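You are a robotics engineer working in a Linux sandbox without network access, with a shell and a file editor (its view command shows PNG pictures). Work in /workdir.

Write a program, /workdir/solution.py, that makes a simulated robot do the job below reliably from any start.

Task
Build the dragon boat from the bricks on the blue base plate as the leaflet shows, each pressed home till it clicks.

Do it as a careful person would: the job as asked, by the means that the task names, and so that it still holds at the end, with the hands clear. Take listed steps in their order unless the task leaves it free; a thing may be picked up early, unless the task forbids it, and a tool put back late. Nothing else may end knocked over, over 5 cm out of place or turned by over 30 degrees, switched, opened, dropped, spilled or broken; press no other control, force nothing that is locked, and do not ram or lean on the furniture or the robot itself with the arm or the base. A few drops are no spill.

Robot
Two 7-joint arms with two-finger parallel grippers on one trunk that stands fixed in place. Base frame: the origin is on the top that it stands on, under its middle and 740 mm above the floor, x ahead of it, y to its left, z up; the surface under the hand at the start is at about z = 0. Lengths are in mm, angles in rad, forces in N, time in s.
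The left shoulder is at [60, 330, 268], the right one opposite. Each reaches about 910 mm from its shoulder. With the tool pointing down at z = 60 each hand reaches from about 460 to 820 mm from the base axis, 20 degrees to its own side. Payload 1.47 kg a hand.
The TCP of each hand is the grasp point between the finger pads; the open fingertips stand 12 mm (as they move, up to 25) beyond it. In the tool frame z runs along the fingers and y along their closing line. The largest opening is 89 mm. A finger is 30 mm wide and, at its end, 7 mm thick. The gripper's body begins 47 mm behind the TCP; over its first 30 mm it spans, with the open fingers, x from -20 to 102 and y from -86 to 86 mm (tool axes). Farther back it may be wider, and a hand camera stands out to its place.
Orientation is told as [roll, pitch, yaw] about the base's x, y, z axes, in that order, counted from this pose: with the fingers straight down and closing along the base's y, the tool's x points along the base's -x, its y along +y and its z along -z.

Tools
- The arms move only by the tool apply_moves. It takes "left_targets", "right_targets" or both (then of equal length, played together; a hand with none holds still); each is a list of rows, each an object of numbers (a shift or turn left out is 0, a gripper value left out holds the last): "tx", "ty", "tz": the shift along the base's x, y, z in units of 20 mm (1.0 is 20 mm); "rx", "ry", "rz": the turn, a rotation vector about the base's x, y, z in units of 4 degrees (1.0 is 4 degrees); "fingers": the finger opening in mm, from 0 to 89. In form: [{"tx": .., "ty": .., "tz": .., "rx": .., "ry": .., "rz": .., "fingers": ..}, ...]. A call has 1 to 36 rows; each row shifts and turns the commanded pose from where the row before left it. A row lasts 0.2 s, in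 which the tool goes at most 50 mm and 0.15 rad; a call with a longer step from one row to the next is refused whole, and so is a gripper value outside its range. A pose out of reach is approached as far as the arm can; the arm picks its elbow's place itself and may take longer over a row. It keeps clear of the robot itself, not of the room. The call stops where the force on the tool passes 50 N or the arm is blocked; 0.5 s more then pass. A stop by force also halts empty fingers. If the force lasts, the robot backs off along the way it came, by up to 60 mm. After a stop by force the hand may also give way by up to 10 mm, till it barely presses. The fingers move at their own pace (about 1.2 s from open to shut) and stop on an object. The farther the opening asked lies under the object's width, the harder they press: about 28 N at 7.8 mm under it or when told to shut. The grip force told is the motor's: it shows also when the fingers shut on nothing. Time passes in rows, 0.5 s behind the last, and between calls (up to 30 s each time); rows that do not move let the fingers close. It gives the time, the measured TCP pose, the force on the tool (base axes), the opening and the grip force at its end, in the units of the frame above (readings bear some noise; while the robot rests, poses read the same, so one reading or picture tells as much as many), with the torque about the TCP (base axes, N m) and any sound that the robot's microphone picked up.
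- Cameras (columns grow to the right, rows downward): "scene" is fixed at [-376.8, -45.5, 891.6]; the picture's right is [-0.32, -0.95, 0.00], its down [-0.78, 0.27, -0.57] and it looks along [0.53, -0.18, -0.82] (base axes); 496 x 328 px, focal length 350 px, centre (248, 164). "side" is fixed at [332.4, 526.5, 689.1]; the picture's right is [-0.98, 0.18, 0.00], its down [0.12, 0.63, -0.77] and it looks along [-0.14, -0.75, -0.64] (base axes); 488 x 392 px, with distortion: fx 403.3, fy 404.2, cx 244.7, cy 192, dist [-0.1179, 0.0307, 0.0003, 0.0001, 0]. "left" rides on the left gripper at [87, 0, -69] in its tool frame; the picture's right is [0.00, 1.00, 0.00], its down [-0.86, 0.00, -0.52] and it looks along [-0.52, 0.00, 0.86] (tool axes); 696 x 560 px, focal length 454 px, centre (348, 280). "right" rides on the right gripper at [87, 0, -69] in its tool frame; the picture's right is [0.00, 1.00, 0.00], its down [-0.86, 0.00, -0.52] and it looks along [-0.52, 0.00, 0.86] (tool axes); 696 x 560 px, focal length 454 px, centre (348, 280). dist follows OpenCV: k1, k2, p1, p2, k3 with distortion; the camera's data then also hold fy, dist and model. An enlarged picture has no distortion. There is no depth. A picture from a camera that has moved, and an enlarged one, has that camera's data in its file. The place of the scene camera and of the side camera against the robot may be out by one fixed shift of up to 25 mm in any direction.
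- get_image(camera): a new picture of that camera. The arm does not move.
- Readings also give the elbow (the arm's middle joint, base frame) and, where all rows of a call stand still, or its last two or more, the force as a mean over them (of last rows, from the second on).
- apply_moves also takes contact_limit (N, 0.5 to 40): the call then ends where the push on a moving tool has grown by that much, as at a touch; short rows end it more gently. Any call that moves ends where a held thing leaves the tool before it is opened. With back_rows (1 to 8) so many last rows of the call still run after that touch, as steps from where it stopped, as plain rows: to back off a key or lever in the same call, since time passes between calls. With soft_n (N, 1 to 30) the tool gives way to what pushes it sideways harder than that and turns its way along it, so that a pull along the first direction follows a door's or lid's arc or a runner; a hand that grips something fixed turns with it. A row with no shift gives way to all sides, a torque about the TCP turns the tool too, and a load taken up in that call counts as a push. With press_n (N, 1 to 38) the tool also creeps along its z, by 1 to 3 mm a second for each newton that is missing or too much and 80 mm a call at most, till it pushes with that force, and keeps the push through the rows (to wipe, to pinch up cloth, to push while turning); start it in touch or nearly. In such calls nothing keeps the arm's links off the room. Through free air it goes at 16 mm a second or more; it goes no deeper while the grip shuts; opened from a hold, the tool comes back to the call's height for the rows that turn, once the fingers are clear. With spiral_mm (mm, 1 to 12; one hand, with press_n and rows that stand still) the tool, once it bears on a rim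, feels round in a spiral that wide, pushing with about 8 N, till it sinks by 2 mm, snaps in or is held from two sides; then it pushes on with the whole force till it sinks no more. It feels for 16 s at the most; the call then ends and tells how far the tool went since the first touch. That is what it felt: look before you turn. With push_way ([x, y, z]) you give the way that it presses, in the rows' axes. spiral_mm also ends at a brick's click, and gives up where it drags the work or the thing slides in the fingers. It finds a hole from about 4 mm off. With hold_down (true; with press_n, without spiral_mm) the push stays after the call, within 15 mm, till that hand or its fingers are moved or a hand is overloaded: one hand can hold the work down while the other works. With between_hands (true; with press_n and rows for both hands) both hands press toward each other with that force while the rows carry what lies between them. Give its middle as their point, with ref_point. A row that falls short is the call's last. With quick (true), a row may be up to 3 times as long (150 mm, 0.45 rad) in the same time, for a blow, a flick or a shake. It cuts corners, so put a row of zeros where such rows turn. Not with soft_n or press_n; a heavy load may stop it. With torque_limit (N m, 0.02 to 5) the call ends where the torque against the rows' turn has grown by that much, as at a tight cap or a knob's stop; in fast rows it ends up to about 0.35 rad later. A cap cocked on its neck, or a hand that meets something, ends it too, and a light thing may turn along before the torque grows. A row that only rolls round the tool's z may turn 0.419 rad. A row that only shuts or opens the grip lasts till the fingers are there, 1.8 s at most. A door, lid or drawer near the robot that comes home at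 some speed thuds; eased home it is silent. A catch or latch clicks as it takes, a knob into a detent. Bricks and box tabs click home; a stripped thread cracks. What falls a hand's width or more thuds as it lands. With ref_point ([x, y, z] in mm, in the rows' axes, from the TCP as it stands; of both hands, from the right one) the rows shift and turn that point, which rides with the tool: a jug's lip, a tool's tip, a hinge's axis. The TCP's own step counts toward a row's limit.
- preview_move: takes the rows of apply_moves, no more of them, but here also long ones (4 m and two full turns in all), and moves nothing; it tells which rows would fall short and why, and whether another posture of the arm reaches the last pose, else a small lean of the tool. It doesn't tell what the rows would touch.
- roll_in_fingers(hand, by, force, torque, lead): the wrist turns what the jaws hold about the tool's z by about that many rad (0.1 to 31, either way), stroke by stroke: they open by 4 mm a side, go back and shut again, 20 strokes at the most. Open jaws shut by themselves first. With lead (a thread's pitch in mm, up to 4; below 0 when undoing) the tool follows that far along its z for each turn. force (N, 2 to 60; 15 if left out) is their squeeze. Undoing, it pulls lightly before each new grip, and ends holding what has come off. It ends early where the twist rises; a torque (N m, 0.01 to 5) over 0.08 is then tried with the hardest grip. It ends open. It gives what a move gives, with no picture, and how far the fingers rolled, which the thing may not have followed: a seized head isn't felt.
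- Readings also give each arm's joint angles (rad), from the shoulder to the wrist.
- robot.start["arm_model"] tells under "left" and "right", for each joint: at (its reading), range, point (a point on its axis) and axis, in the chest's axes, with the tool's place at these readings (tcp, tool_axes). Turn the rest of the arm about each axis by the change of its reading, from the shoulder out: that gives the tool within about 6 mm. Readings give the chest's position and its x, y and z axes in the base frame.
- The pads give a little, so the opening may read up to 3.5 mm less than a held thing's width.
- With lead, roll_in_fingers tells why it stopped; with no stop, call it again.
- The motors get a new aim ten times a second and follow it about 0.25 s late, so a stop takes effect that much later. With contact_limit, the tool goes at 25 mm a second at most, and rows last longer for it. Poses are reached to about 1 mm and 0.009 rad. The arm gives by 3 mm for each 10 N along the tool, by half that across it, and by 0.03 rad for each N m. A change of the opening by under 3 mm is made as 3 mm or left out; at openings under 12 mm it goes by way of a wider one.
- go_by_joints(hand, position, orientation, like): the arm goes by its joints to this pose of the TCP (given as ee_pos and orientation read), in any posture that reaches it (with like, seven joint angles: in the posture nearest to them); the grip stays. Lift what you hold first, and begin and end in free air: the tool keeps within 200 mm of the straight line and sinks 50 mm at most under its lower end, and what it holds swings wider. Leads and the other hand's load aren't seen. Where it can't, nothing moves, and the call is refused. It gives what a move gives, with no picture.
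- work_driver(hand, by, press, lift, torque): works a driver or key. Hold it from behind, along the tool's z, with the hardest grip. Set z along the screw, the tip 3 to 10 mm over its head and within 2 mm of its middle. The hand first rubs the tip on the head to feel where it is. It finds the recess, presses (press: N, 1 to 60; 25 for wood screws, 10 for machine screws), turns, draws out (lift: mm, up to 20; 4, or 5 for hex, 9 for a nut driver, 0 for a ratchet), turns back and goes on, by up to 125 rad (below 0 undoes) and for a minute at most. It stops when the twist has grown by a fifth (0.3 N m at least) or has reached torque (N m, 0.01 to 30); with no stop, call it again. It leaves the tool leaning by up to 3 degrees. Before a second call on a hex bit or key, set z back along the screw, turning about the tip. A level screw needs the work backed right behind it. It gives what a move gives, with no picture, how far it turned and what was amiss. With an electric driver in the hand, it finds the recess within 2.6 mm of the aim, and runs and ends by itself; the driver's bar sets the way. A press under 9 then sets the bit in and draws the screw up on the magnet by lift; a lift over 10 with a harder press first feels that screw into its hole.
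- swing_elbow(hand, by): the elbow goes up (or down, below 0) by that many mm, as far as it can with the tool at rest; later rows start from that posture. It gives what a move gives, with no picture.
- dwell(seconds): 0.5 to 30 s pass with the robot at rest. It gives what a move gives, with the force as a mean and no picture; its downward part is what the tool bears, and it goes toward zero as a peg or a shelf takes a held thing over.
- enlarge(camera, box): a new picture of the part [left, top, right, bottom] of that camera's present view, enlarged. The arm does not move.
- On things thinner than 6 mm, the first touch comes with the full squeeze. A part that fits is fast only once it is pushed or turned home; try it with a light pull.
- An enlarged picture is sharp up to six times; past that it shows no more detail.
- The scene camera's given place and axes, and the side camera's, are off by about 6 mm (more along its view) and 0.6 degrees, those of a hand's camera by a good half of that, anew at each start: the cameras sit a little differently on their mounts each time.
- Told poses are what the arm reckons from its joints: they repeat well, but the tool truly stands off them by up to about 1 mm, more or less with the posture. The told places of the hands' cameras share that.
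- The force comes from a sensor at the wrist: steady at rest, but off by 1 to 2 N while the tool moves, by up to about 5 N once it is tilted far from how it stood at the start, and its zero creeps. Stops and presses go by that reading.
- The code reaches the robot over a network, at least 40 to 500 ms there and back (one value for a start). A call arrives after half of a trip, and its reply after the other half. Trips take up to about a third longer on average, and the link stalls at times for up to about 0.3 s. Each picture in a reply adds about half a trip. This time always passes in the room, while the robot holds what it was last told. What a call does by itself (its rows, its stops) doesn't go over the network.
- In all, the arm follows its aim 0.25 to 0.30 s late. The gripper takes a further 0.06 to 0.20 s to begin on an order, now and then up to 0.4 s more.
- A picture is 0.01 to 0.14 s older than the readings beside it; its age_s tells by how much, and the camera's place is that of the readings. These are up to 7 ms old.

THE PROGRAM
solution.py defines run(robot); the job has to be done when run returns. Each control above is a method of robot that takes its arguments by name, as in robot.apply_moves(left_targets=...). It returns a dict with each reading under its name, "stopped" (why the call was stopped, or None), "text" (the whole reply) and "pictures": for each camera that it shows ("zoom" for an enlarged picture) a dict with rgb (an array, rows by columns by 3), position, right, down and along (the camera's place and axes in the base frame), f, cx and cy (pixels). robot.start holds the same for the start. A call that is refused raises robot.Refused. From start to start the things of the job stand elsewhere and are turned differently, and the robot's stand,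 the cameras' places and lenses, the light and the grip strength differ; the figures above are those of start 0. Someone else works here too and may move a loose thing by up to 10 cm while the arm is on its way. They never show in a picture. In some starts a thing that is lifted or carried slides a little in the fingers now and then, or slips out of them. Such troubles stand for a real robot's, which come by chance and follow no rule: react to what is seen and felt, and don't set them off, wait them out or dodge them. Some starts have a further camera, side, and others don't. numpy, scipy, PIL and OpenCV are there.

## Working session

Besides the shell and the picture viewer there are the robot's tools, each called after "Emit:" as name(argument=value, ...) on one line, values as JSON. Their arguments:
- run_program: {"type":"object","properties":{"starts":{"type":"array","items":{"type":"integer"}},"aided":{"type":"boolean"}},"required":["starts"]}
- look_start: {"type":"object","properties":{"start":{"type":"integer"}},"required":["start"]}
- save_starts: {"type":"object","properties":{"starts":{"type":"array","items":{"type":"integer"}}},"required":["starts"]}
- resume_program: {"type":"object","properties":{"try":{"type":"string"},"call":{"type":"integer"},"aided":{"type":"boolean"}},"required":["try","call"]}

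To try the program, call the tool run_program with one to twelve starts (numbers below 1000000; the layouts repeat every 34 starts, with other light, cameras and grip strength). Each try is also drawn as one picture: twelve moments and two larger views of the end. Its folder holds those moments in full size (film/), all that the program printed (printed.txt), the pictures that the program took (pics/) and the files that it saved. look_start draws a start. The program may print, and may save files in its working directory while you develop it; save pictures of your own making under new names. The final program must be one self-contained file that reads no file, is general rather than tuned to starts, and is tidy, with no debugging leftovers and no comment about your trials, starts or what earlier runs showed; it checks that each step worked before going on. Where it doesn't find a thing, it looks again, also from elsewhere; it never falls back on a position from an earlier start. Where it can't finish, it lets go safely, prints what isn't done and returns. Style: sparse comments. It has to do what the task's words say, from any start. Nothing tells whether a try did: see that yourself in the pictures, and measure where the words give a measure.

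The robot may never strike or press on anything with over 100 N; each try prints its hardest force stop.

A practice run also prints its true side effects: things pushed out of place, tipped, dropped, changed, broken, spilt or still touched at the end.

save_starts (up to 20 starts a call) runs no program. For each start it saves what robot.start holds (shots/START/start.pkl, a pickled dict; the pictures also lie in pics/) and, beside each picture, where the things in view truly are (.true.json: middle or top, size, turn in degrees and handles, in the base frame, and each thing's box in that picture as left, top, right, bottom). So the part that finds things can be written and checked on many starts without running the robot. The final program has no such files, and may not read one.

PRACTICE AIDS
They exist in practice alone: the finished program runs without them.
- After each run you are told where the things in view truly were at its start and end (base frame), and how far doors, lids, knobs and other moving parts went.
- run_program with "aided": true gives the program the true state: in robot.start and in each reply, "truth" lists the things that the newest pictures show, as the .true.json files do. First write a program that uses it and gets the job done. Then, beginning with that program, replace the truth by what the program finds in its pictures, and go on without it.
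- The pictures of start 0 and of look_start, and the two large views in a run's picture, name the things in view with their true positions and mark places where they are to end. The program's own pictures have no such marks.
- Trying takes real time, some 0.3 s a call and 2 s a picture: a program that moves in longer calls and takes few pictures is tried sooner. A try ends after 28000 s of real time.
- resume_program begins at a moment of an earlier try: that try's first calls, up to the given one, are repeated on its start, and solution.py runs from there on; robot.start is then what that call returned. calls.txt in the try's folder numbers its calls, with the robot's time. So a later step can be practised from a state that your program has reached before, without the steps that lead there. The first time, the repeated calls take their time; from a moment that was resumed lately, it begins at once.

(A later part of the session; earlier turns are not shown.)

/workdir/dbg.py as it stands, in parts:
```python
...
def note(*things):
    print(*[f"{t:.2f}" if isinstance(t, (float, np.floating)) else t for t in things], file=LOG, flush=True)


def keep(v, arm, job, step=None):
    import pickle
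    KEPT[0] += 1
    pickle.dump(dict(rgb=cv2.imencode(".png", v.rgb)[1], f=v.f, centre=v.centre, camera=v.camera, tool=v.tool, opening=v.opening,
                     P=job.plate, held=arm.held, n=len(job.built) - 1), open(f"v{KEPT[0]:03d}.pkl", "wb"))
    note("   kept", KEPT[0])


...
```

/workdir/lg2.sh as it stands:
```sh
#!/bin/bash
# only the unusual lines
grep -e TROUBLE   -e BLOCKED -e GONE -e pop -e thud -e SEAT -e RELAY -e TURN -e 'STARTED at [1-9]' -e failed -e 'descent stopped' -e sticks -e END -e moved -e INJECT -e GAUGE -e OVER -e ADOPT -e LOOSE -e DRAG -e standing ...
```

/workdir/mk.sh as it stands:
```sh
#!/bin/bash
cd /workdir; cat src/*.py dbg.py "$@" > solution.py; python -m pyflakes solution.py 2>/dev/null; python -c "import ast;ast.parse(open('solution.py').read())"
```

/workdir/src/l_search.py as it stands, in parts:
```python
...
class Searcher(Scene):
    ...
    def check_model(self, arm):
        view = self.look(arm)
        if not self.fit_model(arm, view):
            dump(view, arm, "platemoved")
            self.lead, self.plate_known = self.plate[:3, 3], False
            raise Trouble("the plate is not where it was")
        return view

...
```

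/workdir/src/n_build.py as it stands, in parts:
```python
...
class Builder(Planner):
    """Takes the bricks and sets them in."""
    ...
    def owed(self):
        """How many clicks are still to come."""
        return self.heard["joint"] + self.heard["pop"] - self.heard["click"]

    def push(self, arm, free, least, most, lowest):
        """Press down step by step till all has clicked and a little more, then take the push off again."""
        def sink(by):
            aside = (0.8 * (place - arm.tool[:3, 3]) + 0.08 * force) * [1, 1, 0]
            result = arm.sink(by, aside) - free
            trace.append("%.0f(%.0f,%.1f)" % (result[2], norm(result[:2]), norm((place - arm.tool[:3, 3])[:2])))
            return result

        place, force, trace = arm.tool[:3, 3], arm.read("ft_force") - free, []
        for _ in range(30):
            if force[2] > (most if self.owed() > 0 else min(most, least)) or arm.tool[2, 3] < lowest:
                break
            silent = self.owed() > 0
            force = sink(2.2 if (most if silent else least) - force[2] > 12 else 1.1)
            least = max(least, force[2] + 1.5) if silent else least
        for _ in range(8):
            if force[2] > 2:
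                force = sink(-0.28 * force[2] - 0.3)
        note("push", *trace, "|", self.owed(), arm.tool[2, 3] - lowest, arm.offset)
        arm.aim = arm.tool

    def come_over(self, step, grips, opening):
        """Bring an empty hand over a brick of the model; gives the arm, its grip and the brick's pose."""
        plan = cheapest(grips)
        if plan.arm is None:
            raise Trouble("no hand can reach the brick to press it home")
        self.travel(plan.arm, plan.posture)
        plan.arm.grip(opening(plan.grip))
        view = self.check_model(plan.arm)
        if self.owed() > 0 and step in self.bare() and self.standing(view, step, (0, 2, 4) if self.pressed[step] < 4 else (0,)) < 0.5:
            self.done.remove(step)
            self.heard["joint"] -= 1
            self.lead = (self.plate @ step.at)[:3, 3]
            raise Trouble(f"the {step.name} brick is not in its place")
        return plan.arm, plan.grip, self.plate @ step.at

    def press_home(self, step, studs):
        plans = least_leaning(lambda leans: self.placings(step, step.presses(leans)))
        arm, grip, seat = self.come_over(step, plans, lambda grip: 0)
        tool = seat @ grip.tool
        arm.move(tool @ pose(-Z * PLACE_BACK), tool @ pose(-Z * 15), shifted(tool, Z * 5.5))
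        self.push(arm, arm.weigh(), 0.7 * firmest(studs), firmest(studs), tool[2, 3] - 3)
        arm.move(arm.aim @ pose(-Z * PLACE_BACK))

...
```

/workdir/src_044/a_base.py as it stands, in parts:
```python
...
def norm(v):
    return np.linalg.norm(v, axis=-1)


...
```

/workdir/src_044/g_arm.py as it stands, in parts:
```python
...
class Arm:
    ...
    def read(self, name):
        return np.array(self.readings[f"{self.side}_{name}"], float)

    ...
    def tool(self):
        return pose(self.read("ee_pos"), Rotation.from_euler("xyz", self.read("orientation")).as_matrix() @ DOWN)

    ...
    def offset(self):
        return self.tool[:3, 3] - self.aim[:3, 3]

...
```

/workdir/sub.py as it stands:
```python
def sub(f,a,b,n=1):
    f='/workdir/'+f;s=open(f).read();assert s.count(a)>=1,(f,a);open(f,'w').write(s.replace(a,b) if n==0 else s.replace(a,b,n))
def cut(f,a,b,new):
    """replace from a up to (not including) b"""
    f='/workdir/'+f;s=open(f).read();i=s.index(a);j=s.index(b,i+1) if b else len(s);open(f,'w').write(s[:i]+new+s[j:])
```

```bash
cd /workdir && for s in 188 190; do echo == $s; n=$(grep -n "STEP white" runs/045_start$s/log.txt | sed -n 2p | cut -d: -f1); tail -n +$n runs/045_start$s/log.txt | grep -v -e "   go " -e kept -e "^model" -e "^plate" -e "dump.*out" -e zoomplate -e "^align" -e "^load" -e squeeze| tr -s ' ' | cut -c1-150 | head -75; done
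```

```text
== 188
STEP white round left 5.02 [ 11.27 11.27 42.52 64.78 -156.4 6.5 ]
 fits white round t0 z10 15 a0.98; white round t0 z10 13 a0.96; white round t180 z12 6 a0.64;
brick [ 3.99 0.68 0.03 0. 0. -6.88] 0.98
 ! left apply_moves t=816 [] stopped in row 8 (left hand): the force on the tool changed by as much as was asked; the commanded pose now li [121. -64.
stud touch [ 0.05 -0.05 0.99 -0.1 -0.06 -0.07] [-0.5 0.4 1.1]
grip 9.60 27.3
 ! left go_by_joints t=823 ['heard: thud'] stopped (left hand): the held thing left the tool; the commanded pose is now the measured one [296.1 -49. 3
TROUBLE the brick slipped out of the fingers
 dump 23 zoom
 fits white round t109 z19 7 a0.89; white round t109 z19 7 a0.89; white round t90 z18 2 a0.59;
found white round [ 281.75 -55.66 22.42 -46.07 -115.39 75.74] 0.89
RAKE white round left 11.19 [ -9.36 -47.08 0. ] [258.39 -41.19 40.13 177.91 -0.69 26.89]
 fits white round t150 z21 2 a0.67; white round t0 z97 0 a0.41; white round t180 z101 0 a0.48;
brick [ 5.27 -7.37 1.99 -40.88 -1.66 5.2 ] 0.67
 dump 24 moved
TROUBLE the brick is not as it was seen before
TURN white round left 27.86 15.80 [259.88 -56.02 42.09 -19.33 160.11 -13.2 ] [ 189.26 27.46 43.36 37.9 -140.93 11.88] (array([-0.49, 0.85, 0.17]), arr
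 fits white round t107 z17 11 a0.82; white round t107 z17 10 a0.82; white round t107 z17 9 a0.80;
brick [-0.01 10.58 4.77 42.88 4.19 -9.14] 0.82
 dump 25 moved
TROUBLE the brick is not as it was seen before
TURN white round right 27.22 15.80 [257.44 -57.09 34.45 153.9 42.33 15.61] [ 440.67 -506.72 42.04 -92.87 141.26 10.36] (array([-0.6, 0.8, -0. ]), arra
 fits white round t90 z58 -0 a0.28; white round t90 z58 -0 a0.28; white round t90 z58 0 a0.37;
 dump 26 moved
TROUBLE the brick is not as it was seen before
 dump 29 zoom
 fits white round t107 z18 10 a0.78; white round t107 z18 10 a0.78; white round t74 z18 5 a0.76;
found white round [ 281.38 -49.49 21.11 -51.16 -112.73 80.33] 0.78
RAKE white round left 9.78 [-26.67 39.91 0. ] [ 277.04 -80.79 39.63 -174.33 -22.79 -26.35]
 fits white round t121 z17 3 a0.60; white round t43 z115 0 a0.44; white round t153 z122 0 a0.40;
brick [ -0.55 -1.05 2.25 -13.57 1.31 -5.9 ] 0.60
TROUBLE the brick can't be gripped where it lay
 dump 32 zoom
 fits white round t101 z15 6 a0.77; white round t90 z16 3 a0.59; white round t79 z17 3 a0.80;
found white round [263.75 -22.04 16.63 -56.55 -93.03 62.47] 0.77
RAKE white round left 13.04 [-26.67 39.91 0. ] [ 243.31 -48.9 39.63 19.51 -178.94 -0. ]
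 fits white round t78 z18 10 a0.77; white round t78 z18 10 a0.76; white round t102 z17 10 a0.74;
brick [ -1.42 -2.81 16.44 177.73 20.96 -0.09] 0.77
 dump 33 moved
TROUBLE the brick is not as it was seen before
RAKE white round left 9.56 [-9.36 47.08 0. ] [ 242.39 -48.27 42.9 21.36 -178.73 -0. ]
 fits white round t78 z18 11 a0.75; white round t78 z18 10 a0.75; white round t102 z17 9 a0.76;
brick [ 0.05 -0.35 -0.07 -0.26 -0.02 7.18] 0.75
TROUBLE the brick can't be gripped where it lay
 dump 36 zoom
 dump 39 zoom
 fits white round t80 z22 2 a0.52; white round t62 z95 1 a0.38; white round t63 z93 0 a0.37;
 dump 42 zoom
 fits white round t97 z21 7 a0.78; white round t98 z19 7 a0.76; white round t90 z19 2 a0.43;
found white round [266.47 -6.38 22.26 -90.41 -46.57 48.18] 0.78
TURN white round right 14.62 15.80 [242.34 7.59 38.44 42.37 157.68 -6.4 ] [ 436.48 -585.14 43.81 -91.89 -83.59 -58.84] (array([ 0.02, 0.26, -0.97]), a
REFUSED the robot refused a move: it found no way there; nothing moved [ 2.02 -0.7 0.01 1.35 0.02 2.34 -0.05] [ 2.02 -0.7 0.01 1.35 0.02 2.34 -0.05] [
 fits white round t98 z17 11 a0.84; white round t98 z17 10 a0.86; white round t79 z17 10 a0.80;
brick [-0.67 3.47 0.63 -0.78 0.53 12.37] 0.84
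grip 15.70 27.9
 ! right go_by_joints t=1086 ['heard: thud'] stopped (right hand): the held thing left the tool; the commanded pose is now the measured one [ 496.8 -3
TROUBLE the brick slipped out of the fingers
 dump 45 zoom
 fits white round t90 z8 7 a0.67; white round t90 z8 6 a0.59; white round t90 z8 0 a0.35;
found white round [ 492.69 -241.55 7.87 -0.9 -126.87 126.87] 0.67
TURN white round right 12.29 15.80 [ 492.29 -269.31 25.88 -89.37 -88.11 -54.79] [ 506.11 -343.82 45.52 -179.02 0. 18.78] (array([ 0. , 0.26, -0.97]), 
 fits white round t90 z7 11 a0.77; white round t90 z7 10 a0.78; white round t90 z7 9 a0.77;
brick [-0.23 1.19 0.42 0. -0.09 0. ] 0.77
grip 15.70 28.4
 ! right apply_moves t=1120 [] stopped in row 6 (right hand): the force on the tool changed by as much as was asked; the commanded pose now l [ 505.9 
down [ 496.13 -343.52 2.11 -11.83 -11.6 89.48] [-0.3 -0.6 1.2]
STEP white round right 2.34 [ 7.78 7.78 44.03 68.88 -166.3 -0. ]
 fits white round t0 z9 18 a0.97; white round t0 z10 16 a0.96; white round t180 z12 6 a0.59;
brick [ 0.69 -4.05 -0.1 -0. 0. -0. ] 0.97
 ! right apply_moves t=1135 [] stopped in row 7 (right hand): the force on the tool changed by as much as was asked; the commanded pose now l [ 501. -
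stud touch [-0.48 -0.34 -0.48 0.11 0.29 -0.09] [-0.4 -0.6 1.5]
grip 9.60 27.6
 ! right go_by_joints t=1139 ['heard: thud'] stopped (right hand): the held thing left the tool; the commanded pose is now the measured one [ 429.4 -1
TROUBLE the brick slipped out of the fingers
 dump 48 zoom
== 190
STEP white round left 2.35 [ 7.78 7.78 44.03 68.88 -166.3 -0. ]
 fits white round t0 z10 12 a0.94; white round t0 z10 10 a0.93;
brick [ 0.31 0.27 0.2 0. -0. -0. ] 0.94
 ! left apply_moves t=1014 [] stopped in row 6 (left hand): the force on the tool changed by as much as was asked; the commanded pose now li [202.9 -1
stud touch [-0.46 0.09 -0.17 0. 0.11 -0.08] [0.6 0.2 0.5]
grip 9.60 27.5
LOAD [ 1.14 0.05 0.01 -0.02 -0.06 -0. ] 0.61 9.60
 error [-0.54 -0.15 27.65 -0.09 0.14 0. ] 0.78
LOAD [ 0.19 0.09 0. -0. -0. -0. ] 0.52 9.60
 error [ 0.77 0.47 7.04 -0.07 0.15 -0.01] 0.79
 error [-0.15 -0.05 6.35 0.93 0.62 -0. ] 0.76
 ! left apply_moves t=1047 [] stopped in row 1 (left hand): the held thing left the tool; the commanded pose is now the measured one [ 324.9 -101.9 13
TROUBLE the brick slipped out of the fingers
 dump 20 zoom
 fits white round t6 z105 10 a0.74; white round t5 z98 10 a0.72; white round t170 z104 7 a0.64;
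found white round [ 322.92 -112.85 95.12 -1.97 5.17 11.18] 0.74
TURN white round left 10.60 15.80 [ 328.11 -98.57 124.6 89.34 -105.69 32.96] [ 160.7 -52.41 42.41 44.62 -131.46 17.33] (array([ 0., 0., -1.]), array([
REFUSED the robot refused a move: it found no way there; nothing moved [-0.17 -0.21 -0.02 0.91 -0.01 1.99 0.01] [-0.17 -0.21 -0.02 0.91 -0.01 1.99 0.0
 fits white round t5 z95 17 a0.94; white round t5 z94 15 a0.95; white round t5 z95 15 a0.94;
brick [ 2.04 -0.7 -9.86 0.31 -0.64 7.54] 0.94
 dump 21 moved
TROUBLE the brick is not as it was seen before
ADOPT white round [-0.2 0.12 2.18]
SEAT white round 1
standing white round 0.30/93 0.35/98 0.22/98
TROUBLE the white round brick is not in its place
 dump 24 zoom
 fits white round t4 z100 11 a0.86; white round t5 z99 11 a0.85; white round t5 z109 8 a0.71;
found white round [ 325. -116.42 90.34 -2.07 3.88 -10.18] 0.86
RAKE white round left 29.21 [ 26.67 -39.91 0. ] [ 326.65 -115.73 134.93 158.23 -85.81 0. ]
 fits white round t5 z95 16 a0.98; white round t5 z95 14 a0.98; white round t5 z95 14 a0.97;
brick [ -0.87 1.71 -5.03 -0.25 0.2 -11.75] 0.98
TROUBLE the brick can't be gripped where it lay
 dump 27 zoom
 dump 28 zoom
 fits white round t5 z97 14 a0.87; white round t5 z97 14 a0.87; white round t5 z100 12 a0.81;
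found white round [ 319.85 -113.59 87.07 -0.6 5. 40.17] 0.87
RAKE white round left 10.05 [-47.08 9.36 0. ] [ 338.41 -102.51 121. 165.63 -70.46 0. ]
 fits white round t5 z94 16 a0.94; white round t5 z95 14 a0.96; white round t12 z111 4 a0.53;
brick [ 2.71 -3.21 -2.05 0.2 0.17 -10.26] 0.94
TROUBLE the brick can't be gripped where it lay
 dump 31 zoom
 fits white round t4 z96 14 a0.91; white round t3 z99 13 a0.88; white round t3 z106 9 a0.72;
found white round [ 308.7 -118.21 85.94 0.62 -3.56 -5.96] 0.91
RAKE white round left 12.12 [-47.08 9.36 0. ] [ 335.63 -105.03 116.9 142.34 -110.18 0. ]
 fits white round t3 z95 15 a0.96; white round t3 z94 13 a0.97; white round t3 z94 13 a0.96;
brick [-0.66 -0.47 -0.88 -0.75 0.57 -8.52] 0.96
TROUBLE the brick can't be gripped where it lay
 dump 34 zoom
 fits white round t10 z117 3 a0.52; white round t90 z8 3 a0.89; white round t106 z115 3 a0.48;
found white round [232.21 -88.39 7.87 -51.57 91.57 -91.57] 0.89
 fits white round t11 z117 4 a0.51; white round t0 z115 2 a0.46; white round t109 z114 2 a0.44;
TURN white round left 33.33 15.80 [240.76 -93.58 27.87 48.44 173.36 -0. ] [262.69 -1.92 39.88 -90. 155.88 0. ] (array([ 0., 1., -0.]), array([ 0., 1.,
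 dump 35 moved
TROUBLE the brick is not as it was seen before
 dump 38 zoom
 fits white round t2 z97 15 a0.94; white round t2 z96 15 a0.95; white round t2 z99 15 a0.92;
found white round [ 281.47 -115.23 87.13 -0.82 -2.19 34.91] 0.94
RAKE white round left 10.85 [-47.08 -9.36 0. ] [304.05 -94.18 122.8 149.98 99.54 0. ]
 fits white round t2 z94 14 a0.95; white round t2 z94 13 a0.95; white round t2 z95 13 a0.94;
brick [-2.58 -1.95 -2.23 0.1 0.29 12.78] 0.95
TROUBLE the brick can't be gripped where it lay
 dump 41 zoom
 dump 42 zoom
 fits white round t3 z96 14 a0.90; white round t3 z96 14 a0.90; white round t3 z106 10 a0.73;
found white round [ 267.26 -129.4 86.09 -0.76 -3.01 48.76] 0.90
RAKE white round left 10.05 [-47.08 -9.36 0. ] [ 291.95 -107.75 116.58 108.85 -143.36 -0. ]
 fits white round t3 z94 16 a0.98; white round t3 z94 14 a0.97; white round t3 z94 14 a0.97;
brick [ 1.59 -1.33 -1.38 0.26 0.42 4.01] 0.98
TROUBLE the brick can't be gripped where it lay
 dump 45 zoom
 dump 46 zoom
 dump 53 zoom
 fits white round t4 z97 11 a0.86; white round t4 z114 5 a0.57; white round t0 z115 2 a0.45;
found white round [ 262.14 -139.99 87.6 -1.7 -4.3 64.55] 0.86
```

```bash
cd /workdir && s=188; n=$(grep -n "dump 48" runs/045_start$s/log.txt | cut -d: -f1); tail -n +$n runs/045_start$s/log.txt | grep -v -e "   go " -e kept -e "^model" -e "^plate" -e "dump.*out" -e zoomplate -e "^align" -e "^load" -e squeeze| tr -s ' ' | cut -c1-150 | head -60; echo; echo pops; for s in 184 185 187 188 189 190 191 192 193 194 196 197; do echo "== $s: $(W=40 ./lg2.sh runs/045_start$s/log.txt | grep -v -e standing -e GAUGE -e END -e moved | sed -e 's/ ! [a-z]* [a-z_]* t=[0-9]* //' -e "s/\['heard: //" -e "s/'\].*//" | awk '{print $1,$2}' | tr '\n' ';' | cut -c1-600)"; done
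```

```text
 dump 48 zoom
 fits white round t90 z8 8 a0.70; white round t90 z8 6 a0.61; white round t90 z8 6 a0.62;
found white round [ 409.2 -148.97 7.88 -35.63 105.89 -105.89] 0.70
TURN white round right 12.36 15.80 [ 425.98 -171.08 25.89 -53.27 -107.3 -32.66] [ 506.11 -343.82 45.52 -179.02 0. 18.78] (array([ 0. , 0.26, -0.97]), 
 fits white round t90 z7 11 a0.79; white round t90 z7 10 a0.78; white round t90 z7 9 a0.77;
brick [ 1.21 1.02 1.25 0. -0.37 0. ] 0.79
grip 15.70 27.5
 ! right go_by_joints t=1170 [] stopped (right hand): the held thing left the tool; the commanded pose is now the measured one [ 508.4 -331.1 99.7] 0.
TROUBLE the brick slipped out of the fingers
 dump 50 zoom
 fits white round t90 z8 7 a0.75; white round t90 z8 7 a0.75; white round t90 z8 6 a0.70;
found white round [ 617.02 -277.76 7.88 -58.6 -83.78 83.78] 0.75
TURN white round right 12.85 15.80 [ 600.11 -283.94 27.88 -31.35 177.25 0. ] [ 450.5 -563.07 40.09 30. -111.96 19.11] (array([ 0. , 0.42, -0.91]), arr
 fits white round t90 z7 11 a0.74; white round t90 z7 9 a0.76; white round t90 z7 9 a0.74;
brick [ 1.3 0.69 1.09 0. 0.13 -0. ] 0.74
grip 15.70 28.3
 ! right apply_moves t=1208 [] stopped in row 6 (right hand): the force on the tool changed by as much as was asked; the commanded pose now l [ 450. -
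down [ 441.13 -568.61 2.51 -15.14 -26.26 117.55] [-0.4 -0.1 1.3]
STEP white round right 2.34 [ 7.78 7.78 44.03 68.88 -166.3 -0. ]
 fits white round t0 z9 16 a0.97; white round t180 z12 3 a0.46; white round t90 z8 -1 a0.27;
brick [ 0.05 -9.52 -0.24 0. -0. 2.48] 0.97
 ! right apply_moves t=1223 [] stopped in row 7 (right hand): the force on the tool changed by as much as was asked; the commanded pose now l [ 453.8 
stud touch [-0.12 -0.58 -0.51 0. -0.11 0.19] [-0.3 -0.6 1.1]
grip 9.60 28.2
 error [-0.51 0.47 27.41 -0.07 0.14 0.02] 0.78
LOAD [ 0.06 0.06 -0. -0. 0. 0. ] 0.60 9.60
 error [ 0.74 0.32 6.96 -0.09 0.12 -0.02] 0.79
 error [ 0.27 -0.15 5.75 0.27 -0.22 -0.03] 0.77
touch 2.71 [ 0.01 0. -2.7 ]
 error [ 0.07 -0.05 2.9 0.25 -0.21 0.04] 0.77
STARTED at 0
straighten [-0.06 -0.32 0. ] [-0.06 -0.32 0. ]
 ! right apply_moves t=1249 ['heard: click'] [270.6 6. 127.6] 9.60
push 4(1,0.2) 4(1,0.3) 4(0,0.3) 5(1,0.4) 6(2,0.4) 8(1,0.3) 4(1,0.2) 3(1,0.8) 1(0,0.9) | 0 1.76 [ 0.35 -0.04 -0.72]
OVER red two-by-three
push 0(0,0.3) 0(0,0.2) 2(1,0.1) 4(1,0.4) 8(2,0.4) 10(3,0.4) 11(3,0.4) 13(4,0.4) 15(3,0.4) 6(2,0.3) 4(1,1.3) 1(1,1.5) | 0 2.86 [ 0.06 0.57 -0.75]
OVER brown one-by-six
push 0(0,1.2) -0(0,0.7) 3(1,0.8) 5(1,1.3) 6(1,1.1) 6(2,0.9) 8(2,0.9) 10(1,0.9) 11(1,0.9) 13(1,0.8) 14(2,0.7) 16(1,0.7) 9(3,0.9) 6(1,2.8) 4(1,2.4) 3(1,
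OVER brown one-by-six
push -0(0,0.4) -0(0,0.9) 0(0,0.5) 6(2,0.3) 8(2,0.4) 10(4,0.7) 11(2,0.6) 12(2,0.5) 14(1,0.5) 16(2,0.5) 7(3,0.2) 4(1,2.1) 3(1,2.1) 0(0,0.6) | 0 3.01 [-0
OVER orange slope
 ! left apply_moves t=1355 ['heard: pop'] [293. -5.1 130.8] 0.00
push -0(0,0.4) -0(0,0.2) 2(0,0.3) 7(2,0.4) 11(4,0.4) 13(4,0.6) 13(3,0.6) 14(3,0.5) 18(3,0.5) 19(3,0.5) 21(3,0.5) 22(2,0.4) 24(2,0.4) 10(3,1.5) 6(2,2.0
SEAT orange slope 1
standing orange slope 0.60/185 0.59/201 0.10/201
 ! left apply_moves t=1372 ['heard: click'] [292.9 -7.3 131. ] 0.00
 ! left apply_moves t=1373 ['heard: pop, click'] [292.6 -7.4 130.9] 0.00
 ! left apply_moves t=1376 ['heard: pop'] [291.8 -6.1 131. ] 0.00
push -0(0,0.2) -0(0,0.4) 2(1,0.4) 6(2,0.5) 8(2,0.8) 8(1,0.8) 10(0,0.7) 12(1,0.8) 6(2,0.8) 3(1,1.1) 3(0,1.3) 0(1,1.0) | 1 3.05 [0.37 0.39 0.09]
SEAT orange slope 1
standing orange slope 0.86/183 0.88/201 0.08/201
 ! left apply_moves t=1391 ['heard: click'] [292.9 -6.8 131.1] 0.00
 ! left apply_moves t=1402 ['heard: pop'] [290.2 -2.3 130.9] 0.00
push -0(0,0.2) 0(0,0.1) 2(0,0.1) 6(2,0.7) 10(1,1.1) 12(1,1.1) 17(1,1.3) 17(2,1.2) 20(1,1.2) 20(2,1.0) 22(2,1.0) 23(3,0.9) 25(3,0.9) 26(2,0.9) 28(3,0.8
SEAT red two-by-three 1
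standing red two-by-three 0.93/137 0.97/148 0.81/152
push -0(1,0.2) -0(1,0.3) 2(1,0.7) 6(2,0.7) 8(3,0.8) 9(2,0.7) 12(3,0.8) 12(2,0.7) 14(2,0.6) 16(2,0.6) 17(2,0.6) 8(3,1.1) 6(0,1.6) 4(0,1.8) 1(1,1.6) | 1
SEAT brown one-by-six 1
standing brown one-by-six 0.93/390 0.93/388 0.90/386
push 0(0,0.1) 0(0,0.8) 2(1,0.5) 7(2,0.4) 8(2,0.4) 10(3,0.4) 11(3,0.4) 13(4,0.4) 16(5,0.3) 19(6,0.4) 6(2,0.2) 4(1,1.5) 3(1,1.7) 0(0,0.4) | 1 3.47 [ 0.0

pops
== 184: RELAY left;SEAT green;pop ;pop ;SEAT red;SEAT red;SEAT green;TROUBLE the;OVER red;OVER brown;OVER brown;OVER orange;
== 185: REFUSED the;REFUSED the;SEAT red;SEAT brown;SEAT green;click ;SEAT red;STARTED at;TROUBLE the;RELAY left;OVER red;OVER brown;OVER brown;OVER orange;
== 187: RELAY right;SEAT brown;SEAT green;RELAY left;OVER red;OVER brown;OVER brown;OVER orange;
== 188: TROUBLE the;SEAT brown;RELAY right;enter failed;enter failed;SEAT brown;SEAT green;thud ;TROUBLE the;TROUBLE the;TURN white;TROUBLE the;TURN white;TROUBLE the;TROUBLE the;TROUBLE the;TROUBLE the;TURN white;REFUSED the;th ;TROUBLE the;TURN white;th ;TROUBLE the;TURN white;TROUBLE the;TURN white;OVER red;OVER brown;OVER brown;OVER orange;pop' ;SEAT orange;pop, ;pop' ;SEAT orange;pop' ;SEAT red;SEAT brown;SEAT brown;SEAT green;SEAT white;TROUBLE the;TROUBLE the;ADOPT white;SEAT white;TROUBLE the;TROUBLE the;TROUBLE the;TROUBLE the;TROUBLE the;TROUBLE the;REFUSED the;TROUBLE the;
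== 189: SEAT brown;RELAY left;SEAT green;OVER red;OVER brown;OVER brown;OVER orange;pop' ;SEAT orange;pop' ;SEAT orange;pop' ;SEAT red;SEAT brown;SEAT brown;SEAT green;SEAT white;TROUBLE the;TROUBLE the;TROUBLE the;TROUBLE the;TROUBLE the;TROUBLE the;ADOPT white;SEAT white;TROUBLE the;TROUBLE the;TROUBLE the;
== 190: REFUSED the;SEAT brown;RELAY left;SEAT brown;SEAT green;pop' ;SEAT red;RELAY right;TROUBLE the;TURN white;REFUSED the;TROUBLE the;ADOPT white;SEAT white;TROUBLE the;TROUBLE the;TROUBLE the;TROUBLE the;TURN white;TROUBLE the;TROUBLE the;TROUBLE the;TROUBLE the;TURN white;TROUBLE the;TURN white;TROUBLE the;TROUBLE the;TROUBLE the;pop ;TROUBLE the;TURN white;TROUBLE the;TURN white;TROUBLE the;TURN white;TROUBLE the;TURN white;TROUBLE the;
== 191: TROUBLE the;SEAT red;TROUBLE the;TURN red;REFUSED the;REFUSED the;REFUSED the;TROUBLE the;TROUBLE there;TROUBLE there;TROUBLE the;SEAT green;SEAT green;OVER red;OVER brown;OVER brown;OVER orange;pop' ;SEAT orange;
== 192: pop ;TROUBLE a;SEAT red;pop' ;SEAT green;pop, ;pop ;TROUBLE a;SEAT red;SEAT red;SEAT red;OVER red;OVER brown;OVER brown;OVER orange;pop' ;
== 193: RELAY left;SEAT green;TROUBLE the;TURN white;OVER red;OVER brown;OVER brown;OVER orange;pop' ;
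== 194: sticks 1.14;pop ;SEAT yellow;TROUBLE the;ADOPT yellow;SEAT yellow;TROUBLE the;TURN yellow;LOOSE 0.12;LOOSE 0.16;LOOSE 0.13;LOOSE 0.14;LOOSE 0.14;TROUBLE the;TURN yellow;LOOSE 0.73;SEAT red;TROUBLE the;TURN brown;TURN brown;TROUBLE the;TURN brown;TURN brown;SEAT brown;SEAT green;pop, ;clic ;SEAT red;OVER red;OVER brown;OVER brown;OVER orange;
== 196: RELAY left;SEAT green;OVER red;OVER brown;OVER brown;OVER orange;
== 197: TROUBLE the;TURN red;LOOSE 0.89;SEAT green;click ;SEAT red;RELAY left;OVER red;OVER brown;OVER brown;OVER orange;pop ;
```

```bash
cd /workdir && n=$(grep -n "STEP yellow" runs/045_start194/log.txt | head -1| cut -d: -f1); tail -n +$n runs/045_start194/log.txt | grep -v -e "   go " -e kept -e "^plate" -e "dump.*out" -e zoomplate -e "^align" -e "^load" -e squeeze| tr -s ' ' | cut -c1-150 | head -72; echo; grep -h LOAD runs/04[45]_start*/log.txt | tr -d '[]' | awk '{d=sqrt($2*$2+$3*$3+$4*$4); if (d>2) print}' | tr -s ' ' | head -30
```

```text
STEP yellow round left 3.38 [ 4.88 -0. 33.46 -179.1 0. 17.97]
 fits yellow round t0 z10 26 a0.84; yellow round t0 z10 23 a0.84; yellow round t0 z10 23 a0.84;
brick [-0.49 0.53 0.03 0. 0. 0.03] 0.84
grip 31.60 28.2
model [ 2.4 0.28 -0.01 0.08 -0.07 -0.21] 0.86 -71.64
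 error [-0.17 0.84 27.16 0.25 -0.29 -0.22] 0.81
 error [ 0.27 -0.04 6.3 0.33 -0.21 -0.34] 0.78
 error [ 0.09 -0.08 6.47 0.1 0.33 0.54] 0.80
touch 3.35 [ 0.16 -0.07 -3.6 ]
 error [-1.53 0.06 2.54 0.12 0.87 -0.01] 0.80
 error [-1.31 -0.02 2.59 -0.18 0.7 0.09] 0.79
 error [-0.92 0.02 2.84 -0.03 0.74 -0.02] 0.80
 error [-1.33 0.01 2.63 -0.05 0.81 0.12] 0.81
 error [-0.29 0.3 3.92 0.22 0.92 0.17] 0.43
 error [-0.59 -2.16 33.39 1. 0.96 -0.29] 0.12
sticks 1.14
straighten [-0.71 1.04 -0.02] [ 0.23 -0.13 0. ]
 ! left apply_moves t=349 ['heard: pop'] [281. 19.3 77. ] 31.60
push -1(0,0.5) -0(0,0.3) -0(0,0.2) -0(0,0.7) -0(0,0.6) 0(0,0.2) | 2 -2.16 [-0.19 0.18 0.22]
SEAT yellow round 2
model [-0.84 -0.58 0.27 0.09 0.16 -0.15] 0.79 -1712.98
standing yellow round 0.21/238 0.18/247 0.17/249
TROUBLE the yellow round brick is not in its place
 dump 29 zoom
model [ 0.23 0.14 0.89 -0.02 0.13 0. ] 0.63 -252.37
 fits yellow round t8 z40 28 a0.94; yellow round t8 z40 28 a0.94; yellow round t172 z42 6 a0.55;
found yellow round [ 282.82 22.41 30.48 -1.79 -9.52 -116.97] 0.94
model [ 0. 0. -0. -0.02 0.14 -0. ] 0.70 -252.37
ADOPT yellow round [-0.57 -0.54 3.98]
SEAT yellow round 2
model [ 0.64 0.42 -0.54 0.05 0.18 0.02] 0.79 -1680.00
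standing yellow round 0.16/238 0.17/247 0.15/249
TROUBLE the yellow round brick is not in its place
 dump 32 zoom
model [-0.04 0.11 0.12 0.05 0.24 0.02] 0.60 0.42
 fits yellow round t8 z40 26 a0.91; yellow round t8 z40 26 a0.91; yellow round t0 z39 5 a0.46;
found yellow round [282.95 22.98 30.58 -8.56 1.4 62.63] 0.91
model [ 0. -0.01 0.02 0.05 0.24 -0. ] 0.70 0.42
TURN yellow round right 2.74 31.80 [281.93 36.38 62.43 130.17 120.28 3.9 ] [ 375.16 -117.99 45.36 146.05 -97.59 9.4 ] (array([ 0., 0., -1.]), array([ 
model [ 1.8 0.08 0.09 -0.13 0.13 0.02] 0.87 0.50
 fits yellow round t8 z39 30 a0.91; yellow round t8 z39 27 a0.92; yellow round t8 z39 27 a0.92;
brick [-1.5 -0.79 -1.79 0.16 0.19 0.09] 0.91
grip 31.60 27.9
LOOSE 0.12 [ 1.59 -0.47 0.46 -0.28 0.06 0.02]
LOOSE 0.16 [ 0.81 1.87 -2.42 0.93 0.13 -0.1 ]
LOOSE 0.13 [ 1.1 1.87 -1.93 0.26 0.47 -0.07]
LOOSE 0.14 [ 0.09 1.49 -0.89 0.4 -0. -0.15]
LOOSE 0.14 [-2.15 2.56 1.85 -0.11 0.37 0.28]
TROUBLE the fallen brick would not come off the model
 dump 35 zoom
model [-0.09 0.13 0.36 -0.42 0.27 -0.08] 0.65 -253.28
 fits yellow round t7 z40 28 a0.94; yellow round t7 z39 27 a0.93; yellow round t7 z40 27 a0.93;
found yellow round [ 279.14 23.86 30.38 -1.98 -8.62 -117.44] 0.94
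model [-0. 0. 0. -0.43 0.27 0. ] 0.72 -253.28
TURN yellow round right 2.79 31.80 [278.66 37.13 62.27 131.06 120.19 3.06] [372.45 -78.31 45.26 146.36 -97.79 8.66] (array([ 0., 0., -1.]), array([ 0.
model [-0.05 5.34 0.13 -0.07 0.19 0.21] 0.81 -0.09
 fits yellow round t8 z39 30 a0.91; yellow round t8 z39 26 a0.91; yellow round t8 z39 26 a0.91;
brick [ 0.14 5.04 -1.17 0.7 -0.11 0.31] 0.91
grip 31.60 27.9
LOOSE 0.73 [-0.38 -2.24 -0.32 0.06 0.02 1.43]
 ! right apply_moves t=538 [] stopped in row 5 (right hand): the force on the tool changed by as much as was asked; the commanded pose now l [373.1 -7
down [369.33 -69.48 0.04 0.09 0. 89.81] [ 0.1 -0.4 0.7]
SEAT red two-by-three 1
model [-0.45 -2.55 -0.19 0.14 0.16 1.41] 0.84 -1565.73
standing red two-by-three 0.96/401 0.94/402 0.25/405
 ! right apply_moves t=554 ['heard: click'] [305.5 74.2 73.6] 0.00
push 0(0,0.2) 0(0,0.6) 4(1,1.1) 4(1,0.6) 5(1,0.5) 6(0,0.2) 10(2,0.2) 13(3,0.3) 4(1,0.3) 2(1,1.8) | 0 3.25 [0.59 0.56 1.65]
STEP yellow round right 1.74 [ 0. 0. 31.57 0. 180. 0. ]
 fits yellow round t0 z10 29 a0.90; yellow round t0 z10 25 a0.90; yellow round t0 z10 25 a0.90;
brick [-0.53 -0.62 -0. 0. 0. 0.09] 0.90
grip 31.60 28.5
model [-0.06 -0.65 0.05 -0.04 0.18 0.02] 0.93 28.73

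LOAD 2.23 -0.03 1.26 0.2 -5.38 0.16 0.78 15.70
LOAD -0.68 -0.03 2.91 -0.18 0.41 0.11 0.77 15.70
LOAD 0.19 -0.09 2.4 -0.27 0.02 -0.04 0.80 31.60
LOAD -0.45 0.08 2.57 0.27 -3.26 0.3 0.74 31.60
LOAD -2.23 -0.03 2.02 -0.04 3.31 -0.02 0.84 15.50
LOAD 1.87 0.06 -1.85 0.1 -2.06 -0.11 0.94 15.50
LOAD 1.76 -0.05 1.04 -0.3 -4.48 -0.26 0.89 31.70
LOAD 0.11 -0.04 3.67 -0.12 -0.61 0.02 0.84 31.70
LOAD -0.14 0.02 2.78 0.08 -0.1 0.17 0.68 31.70
LOAD 0.21 0.04 3.76 0.1 -0.51 0. 0.84 31.70
LOAD 0.26 -0.03 2.77 -0.11 0.17 -0.04 0.81 31.70
LOAD -0.25 0.02 2.66 0.27 -1.12 0.11 0.79 15.70
LOAD -2.4 -0.03 2.19 -0.03 7.16 -0.13 0.84 31.60
LOAD 0.64 -0.14 2.42 -0.73 -1.35 -0.4 0.77 15.60
LOAD 1.6 -0.1 1.43 -0.1 -0.73 0.37 0.82 31.60
LOAD 1.78 0.02 0.93 0.41 -4.21 0.32 0.80 15.60
LOAD -1.01 -0.14 3.73 -0.24 0.83 0.11 0.72 31.60
```

```bash
cd /workdir && grep -n -B3 -A12 "TROUBLE the robot refused" runs/045_start191/log.txt | tr -s ' ' | cut -c1-330
```

```text
279-REFUSED the robot refused a move: it found no way there; nothing moved [ 1.78 -0.85 -0.01 1.34 0.01 2.38 -0.56] [ 1.83 -0.85 -0. 1.34 -0. 2.38 -0.51] [ 2.35 -1.28 0. 0.87 0. 3.06 -0.74] [ 49.2 -283.5 622.1] [ 262.84 -536.4 504.31]
280-REFUSED the robot refused a move: it found no way there; nothing moved [ 2.06 -1.06 -0.01 1.1 -0. 2.72 -0.66] [ 2.09 -1.06 -0. 1.1 -0. 2.72 -0.63] [ 2.35 -1.28 0. 0.87 0. 3.06 -0.74] [ 124.3 -443.6 601.4] [ 262.84 -536.4 504.31]
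281-REFUSED the robot refused a move: it found no way there; nothing moved [ 2.21 -1.17 -0.01 0.99 -0.01 2.88 -0.7 ] [ 2.22 -1.17 -0. 0.99 -0. 2.89 -0.68] [ 2.35 -1.28 0. 0.87 0. 3.06 -0.74] [ 189.6 -501.8 561.4] [ 262.84 -536.4 504.31]
282:TROUBLE the robot refused a move: it found no way there; nothing moved
283-STEP brown one-by-six left 10.21 [-44.73 0. 34.69 176.41 -0. 35.76]
284- go left [ 2.34 0.34 -0.1 1.98 -0.28 1.12 2.49]
285-TROUBLE there is no free way for the arm
286-STEP brown one-by-six left 11.06 [-39.96 0. 33.87 0. 168.54 0. ]
287- go left [ 2.77 0.24 -0.63 2.17 -0.02 0.9 -0.9 ]
288-TROUBLE there is no free way for the arm
289-STEP brown one-by-six right 13.98 [-49.11 0. 34.4 171.96 -0. 53.19]
290- go right [ 2.62 0.24 -0.07 2.18 -0.37 1.23 2.67]
291- fits brown one-by-six t0 z9 26 a0.80; brown one-by-six t0 z9 26 a0.80; brown one-by-six t0 z10 13 a0.62;
292-brick [11.93 -0.2 -0.79 0. 0. 0. ] 0.80
293- dump 27 moved
294-TROUBLE the brick is not as it was seen before
```

```bash
cd /workdir && cat > /tmp/e.py <<'EOF'
from sub import *
cut('src/n_build.py','    def push(self','    def come_over','''    def push(self, arm, free, least, most, lowest):
        """Press down step by step till all has clicked and a little more, then take the push off again.

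        The arm gives sideways under load; that is made up for, since it would lever tall parts of the model off.
        """
        def sink(by):
            slant = (arm.aim[:3, 3] - first) / max(arm.offset[2], 4)
            error = place - arm.tool[:3, 3]
            aside = slant * by + 0.2 * error + 0.3 * force if force[2] > 2.5 else 0.8 * error
            result = arm.sink(by, aside * [1, 1, 0]) - free
            trace.append("%.0f(%.0f,%.1f)" % (result[2], norm(result[:2]), norm((place - arm.tool[:3, 3])[:2])))
            if by > 0: peak[:] = arm.aim[:3, 3] - first
            return result

        first, place, force, trace, peak = arm.aim[:3, 3], arm.tool[:3, 3], arm.read("ft_force") - free, [], np.zeros(3)
        for _ in range(30):
            if force[2] > (most if self.owed() > 0 else min(most, least)) or arm.tool[2, 3] < lowest:
                break
            silent = self.owed() > 0
            force = sink(2.2 if (most if silent else least) - force[2] > 12 else 1.1)
            least = max(least, force[2] + 1.5) if silent else least
        for _ in range(14):
            if force[2] > 2:
                force = sink(-min(3.3, 0.28 * force[2] + 0.5))
        note("push", *trace, "|", self.owed(), arm.tool[2, 3] - lowest, peak)
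        arm.aim = arm.tool

''')
sub('src/n_build.py','''        view = self.check_model(plan.arm)
''','''        view = self.check_model(plan.arm)
        keep(view, plan.arm, self)
''')
EOF
python /tmp/e.py && cat > e16.py <<'EOF'
_go=Builder.go_over;PLAN=[(10,3),(11,1),(10,3),(12,1),(10,6),(10,8)]
def go_over(J):
    if PLAN:
        k,studs=PLAN.pop(0);step=J.done[k];J.suspects=[step];note('OVER',step.name,studs);J.press_home(step,studs)
    else:
        J.gone_over=list(J.done);_go(J)
Builder.go_over=go_over
Builder.standing=lambda *a:1
EOF
./mk.sh e16.py
```

```text
(no output)
```

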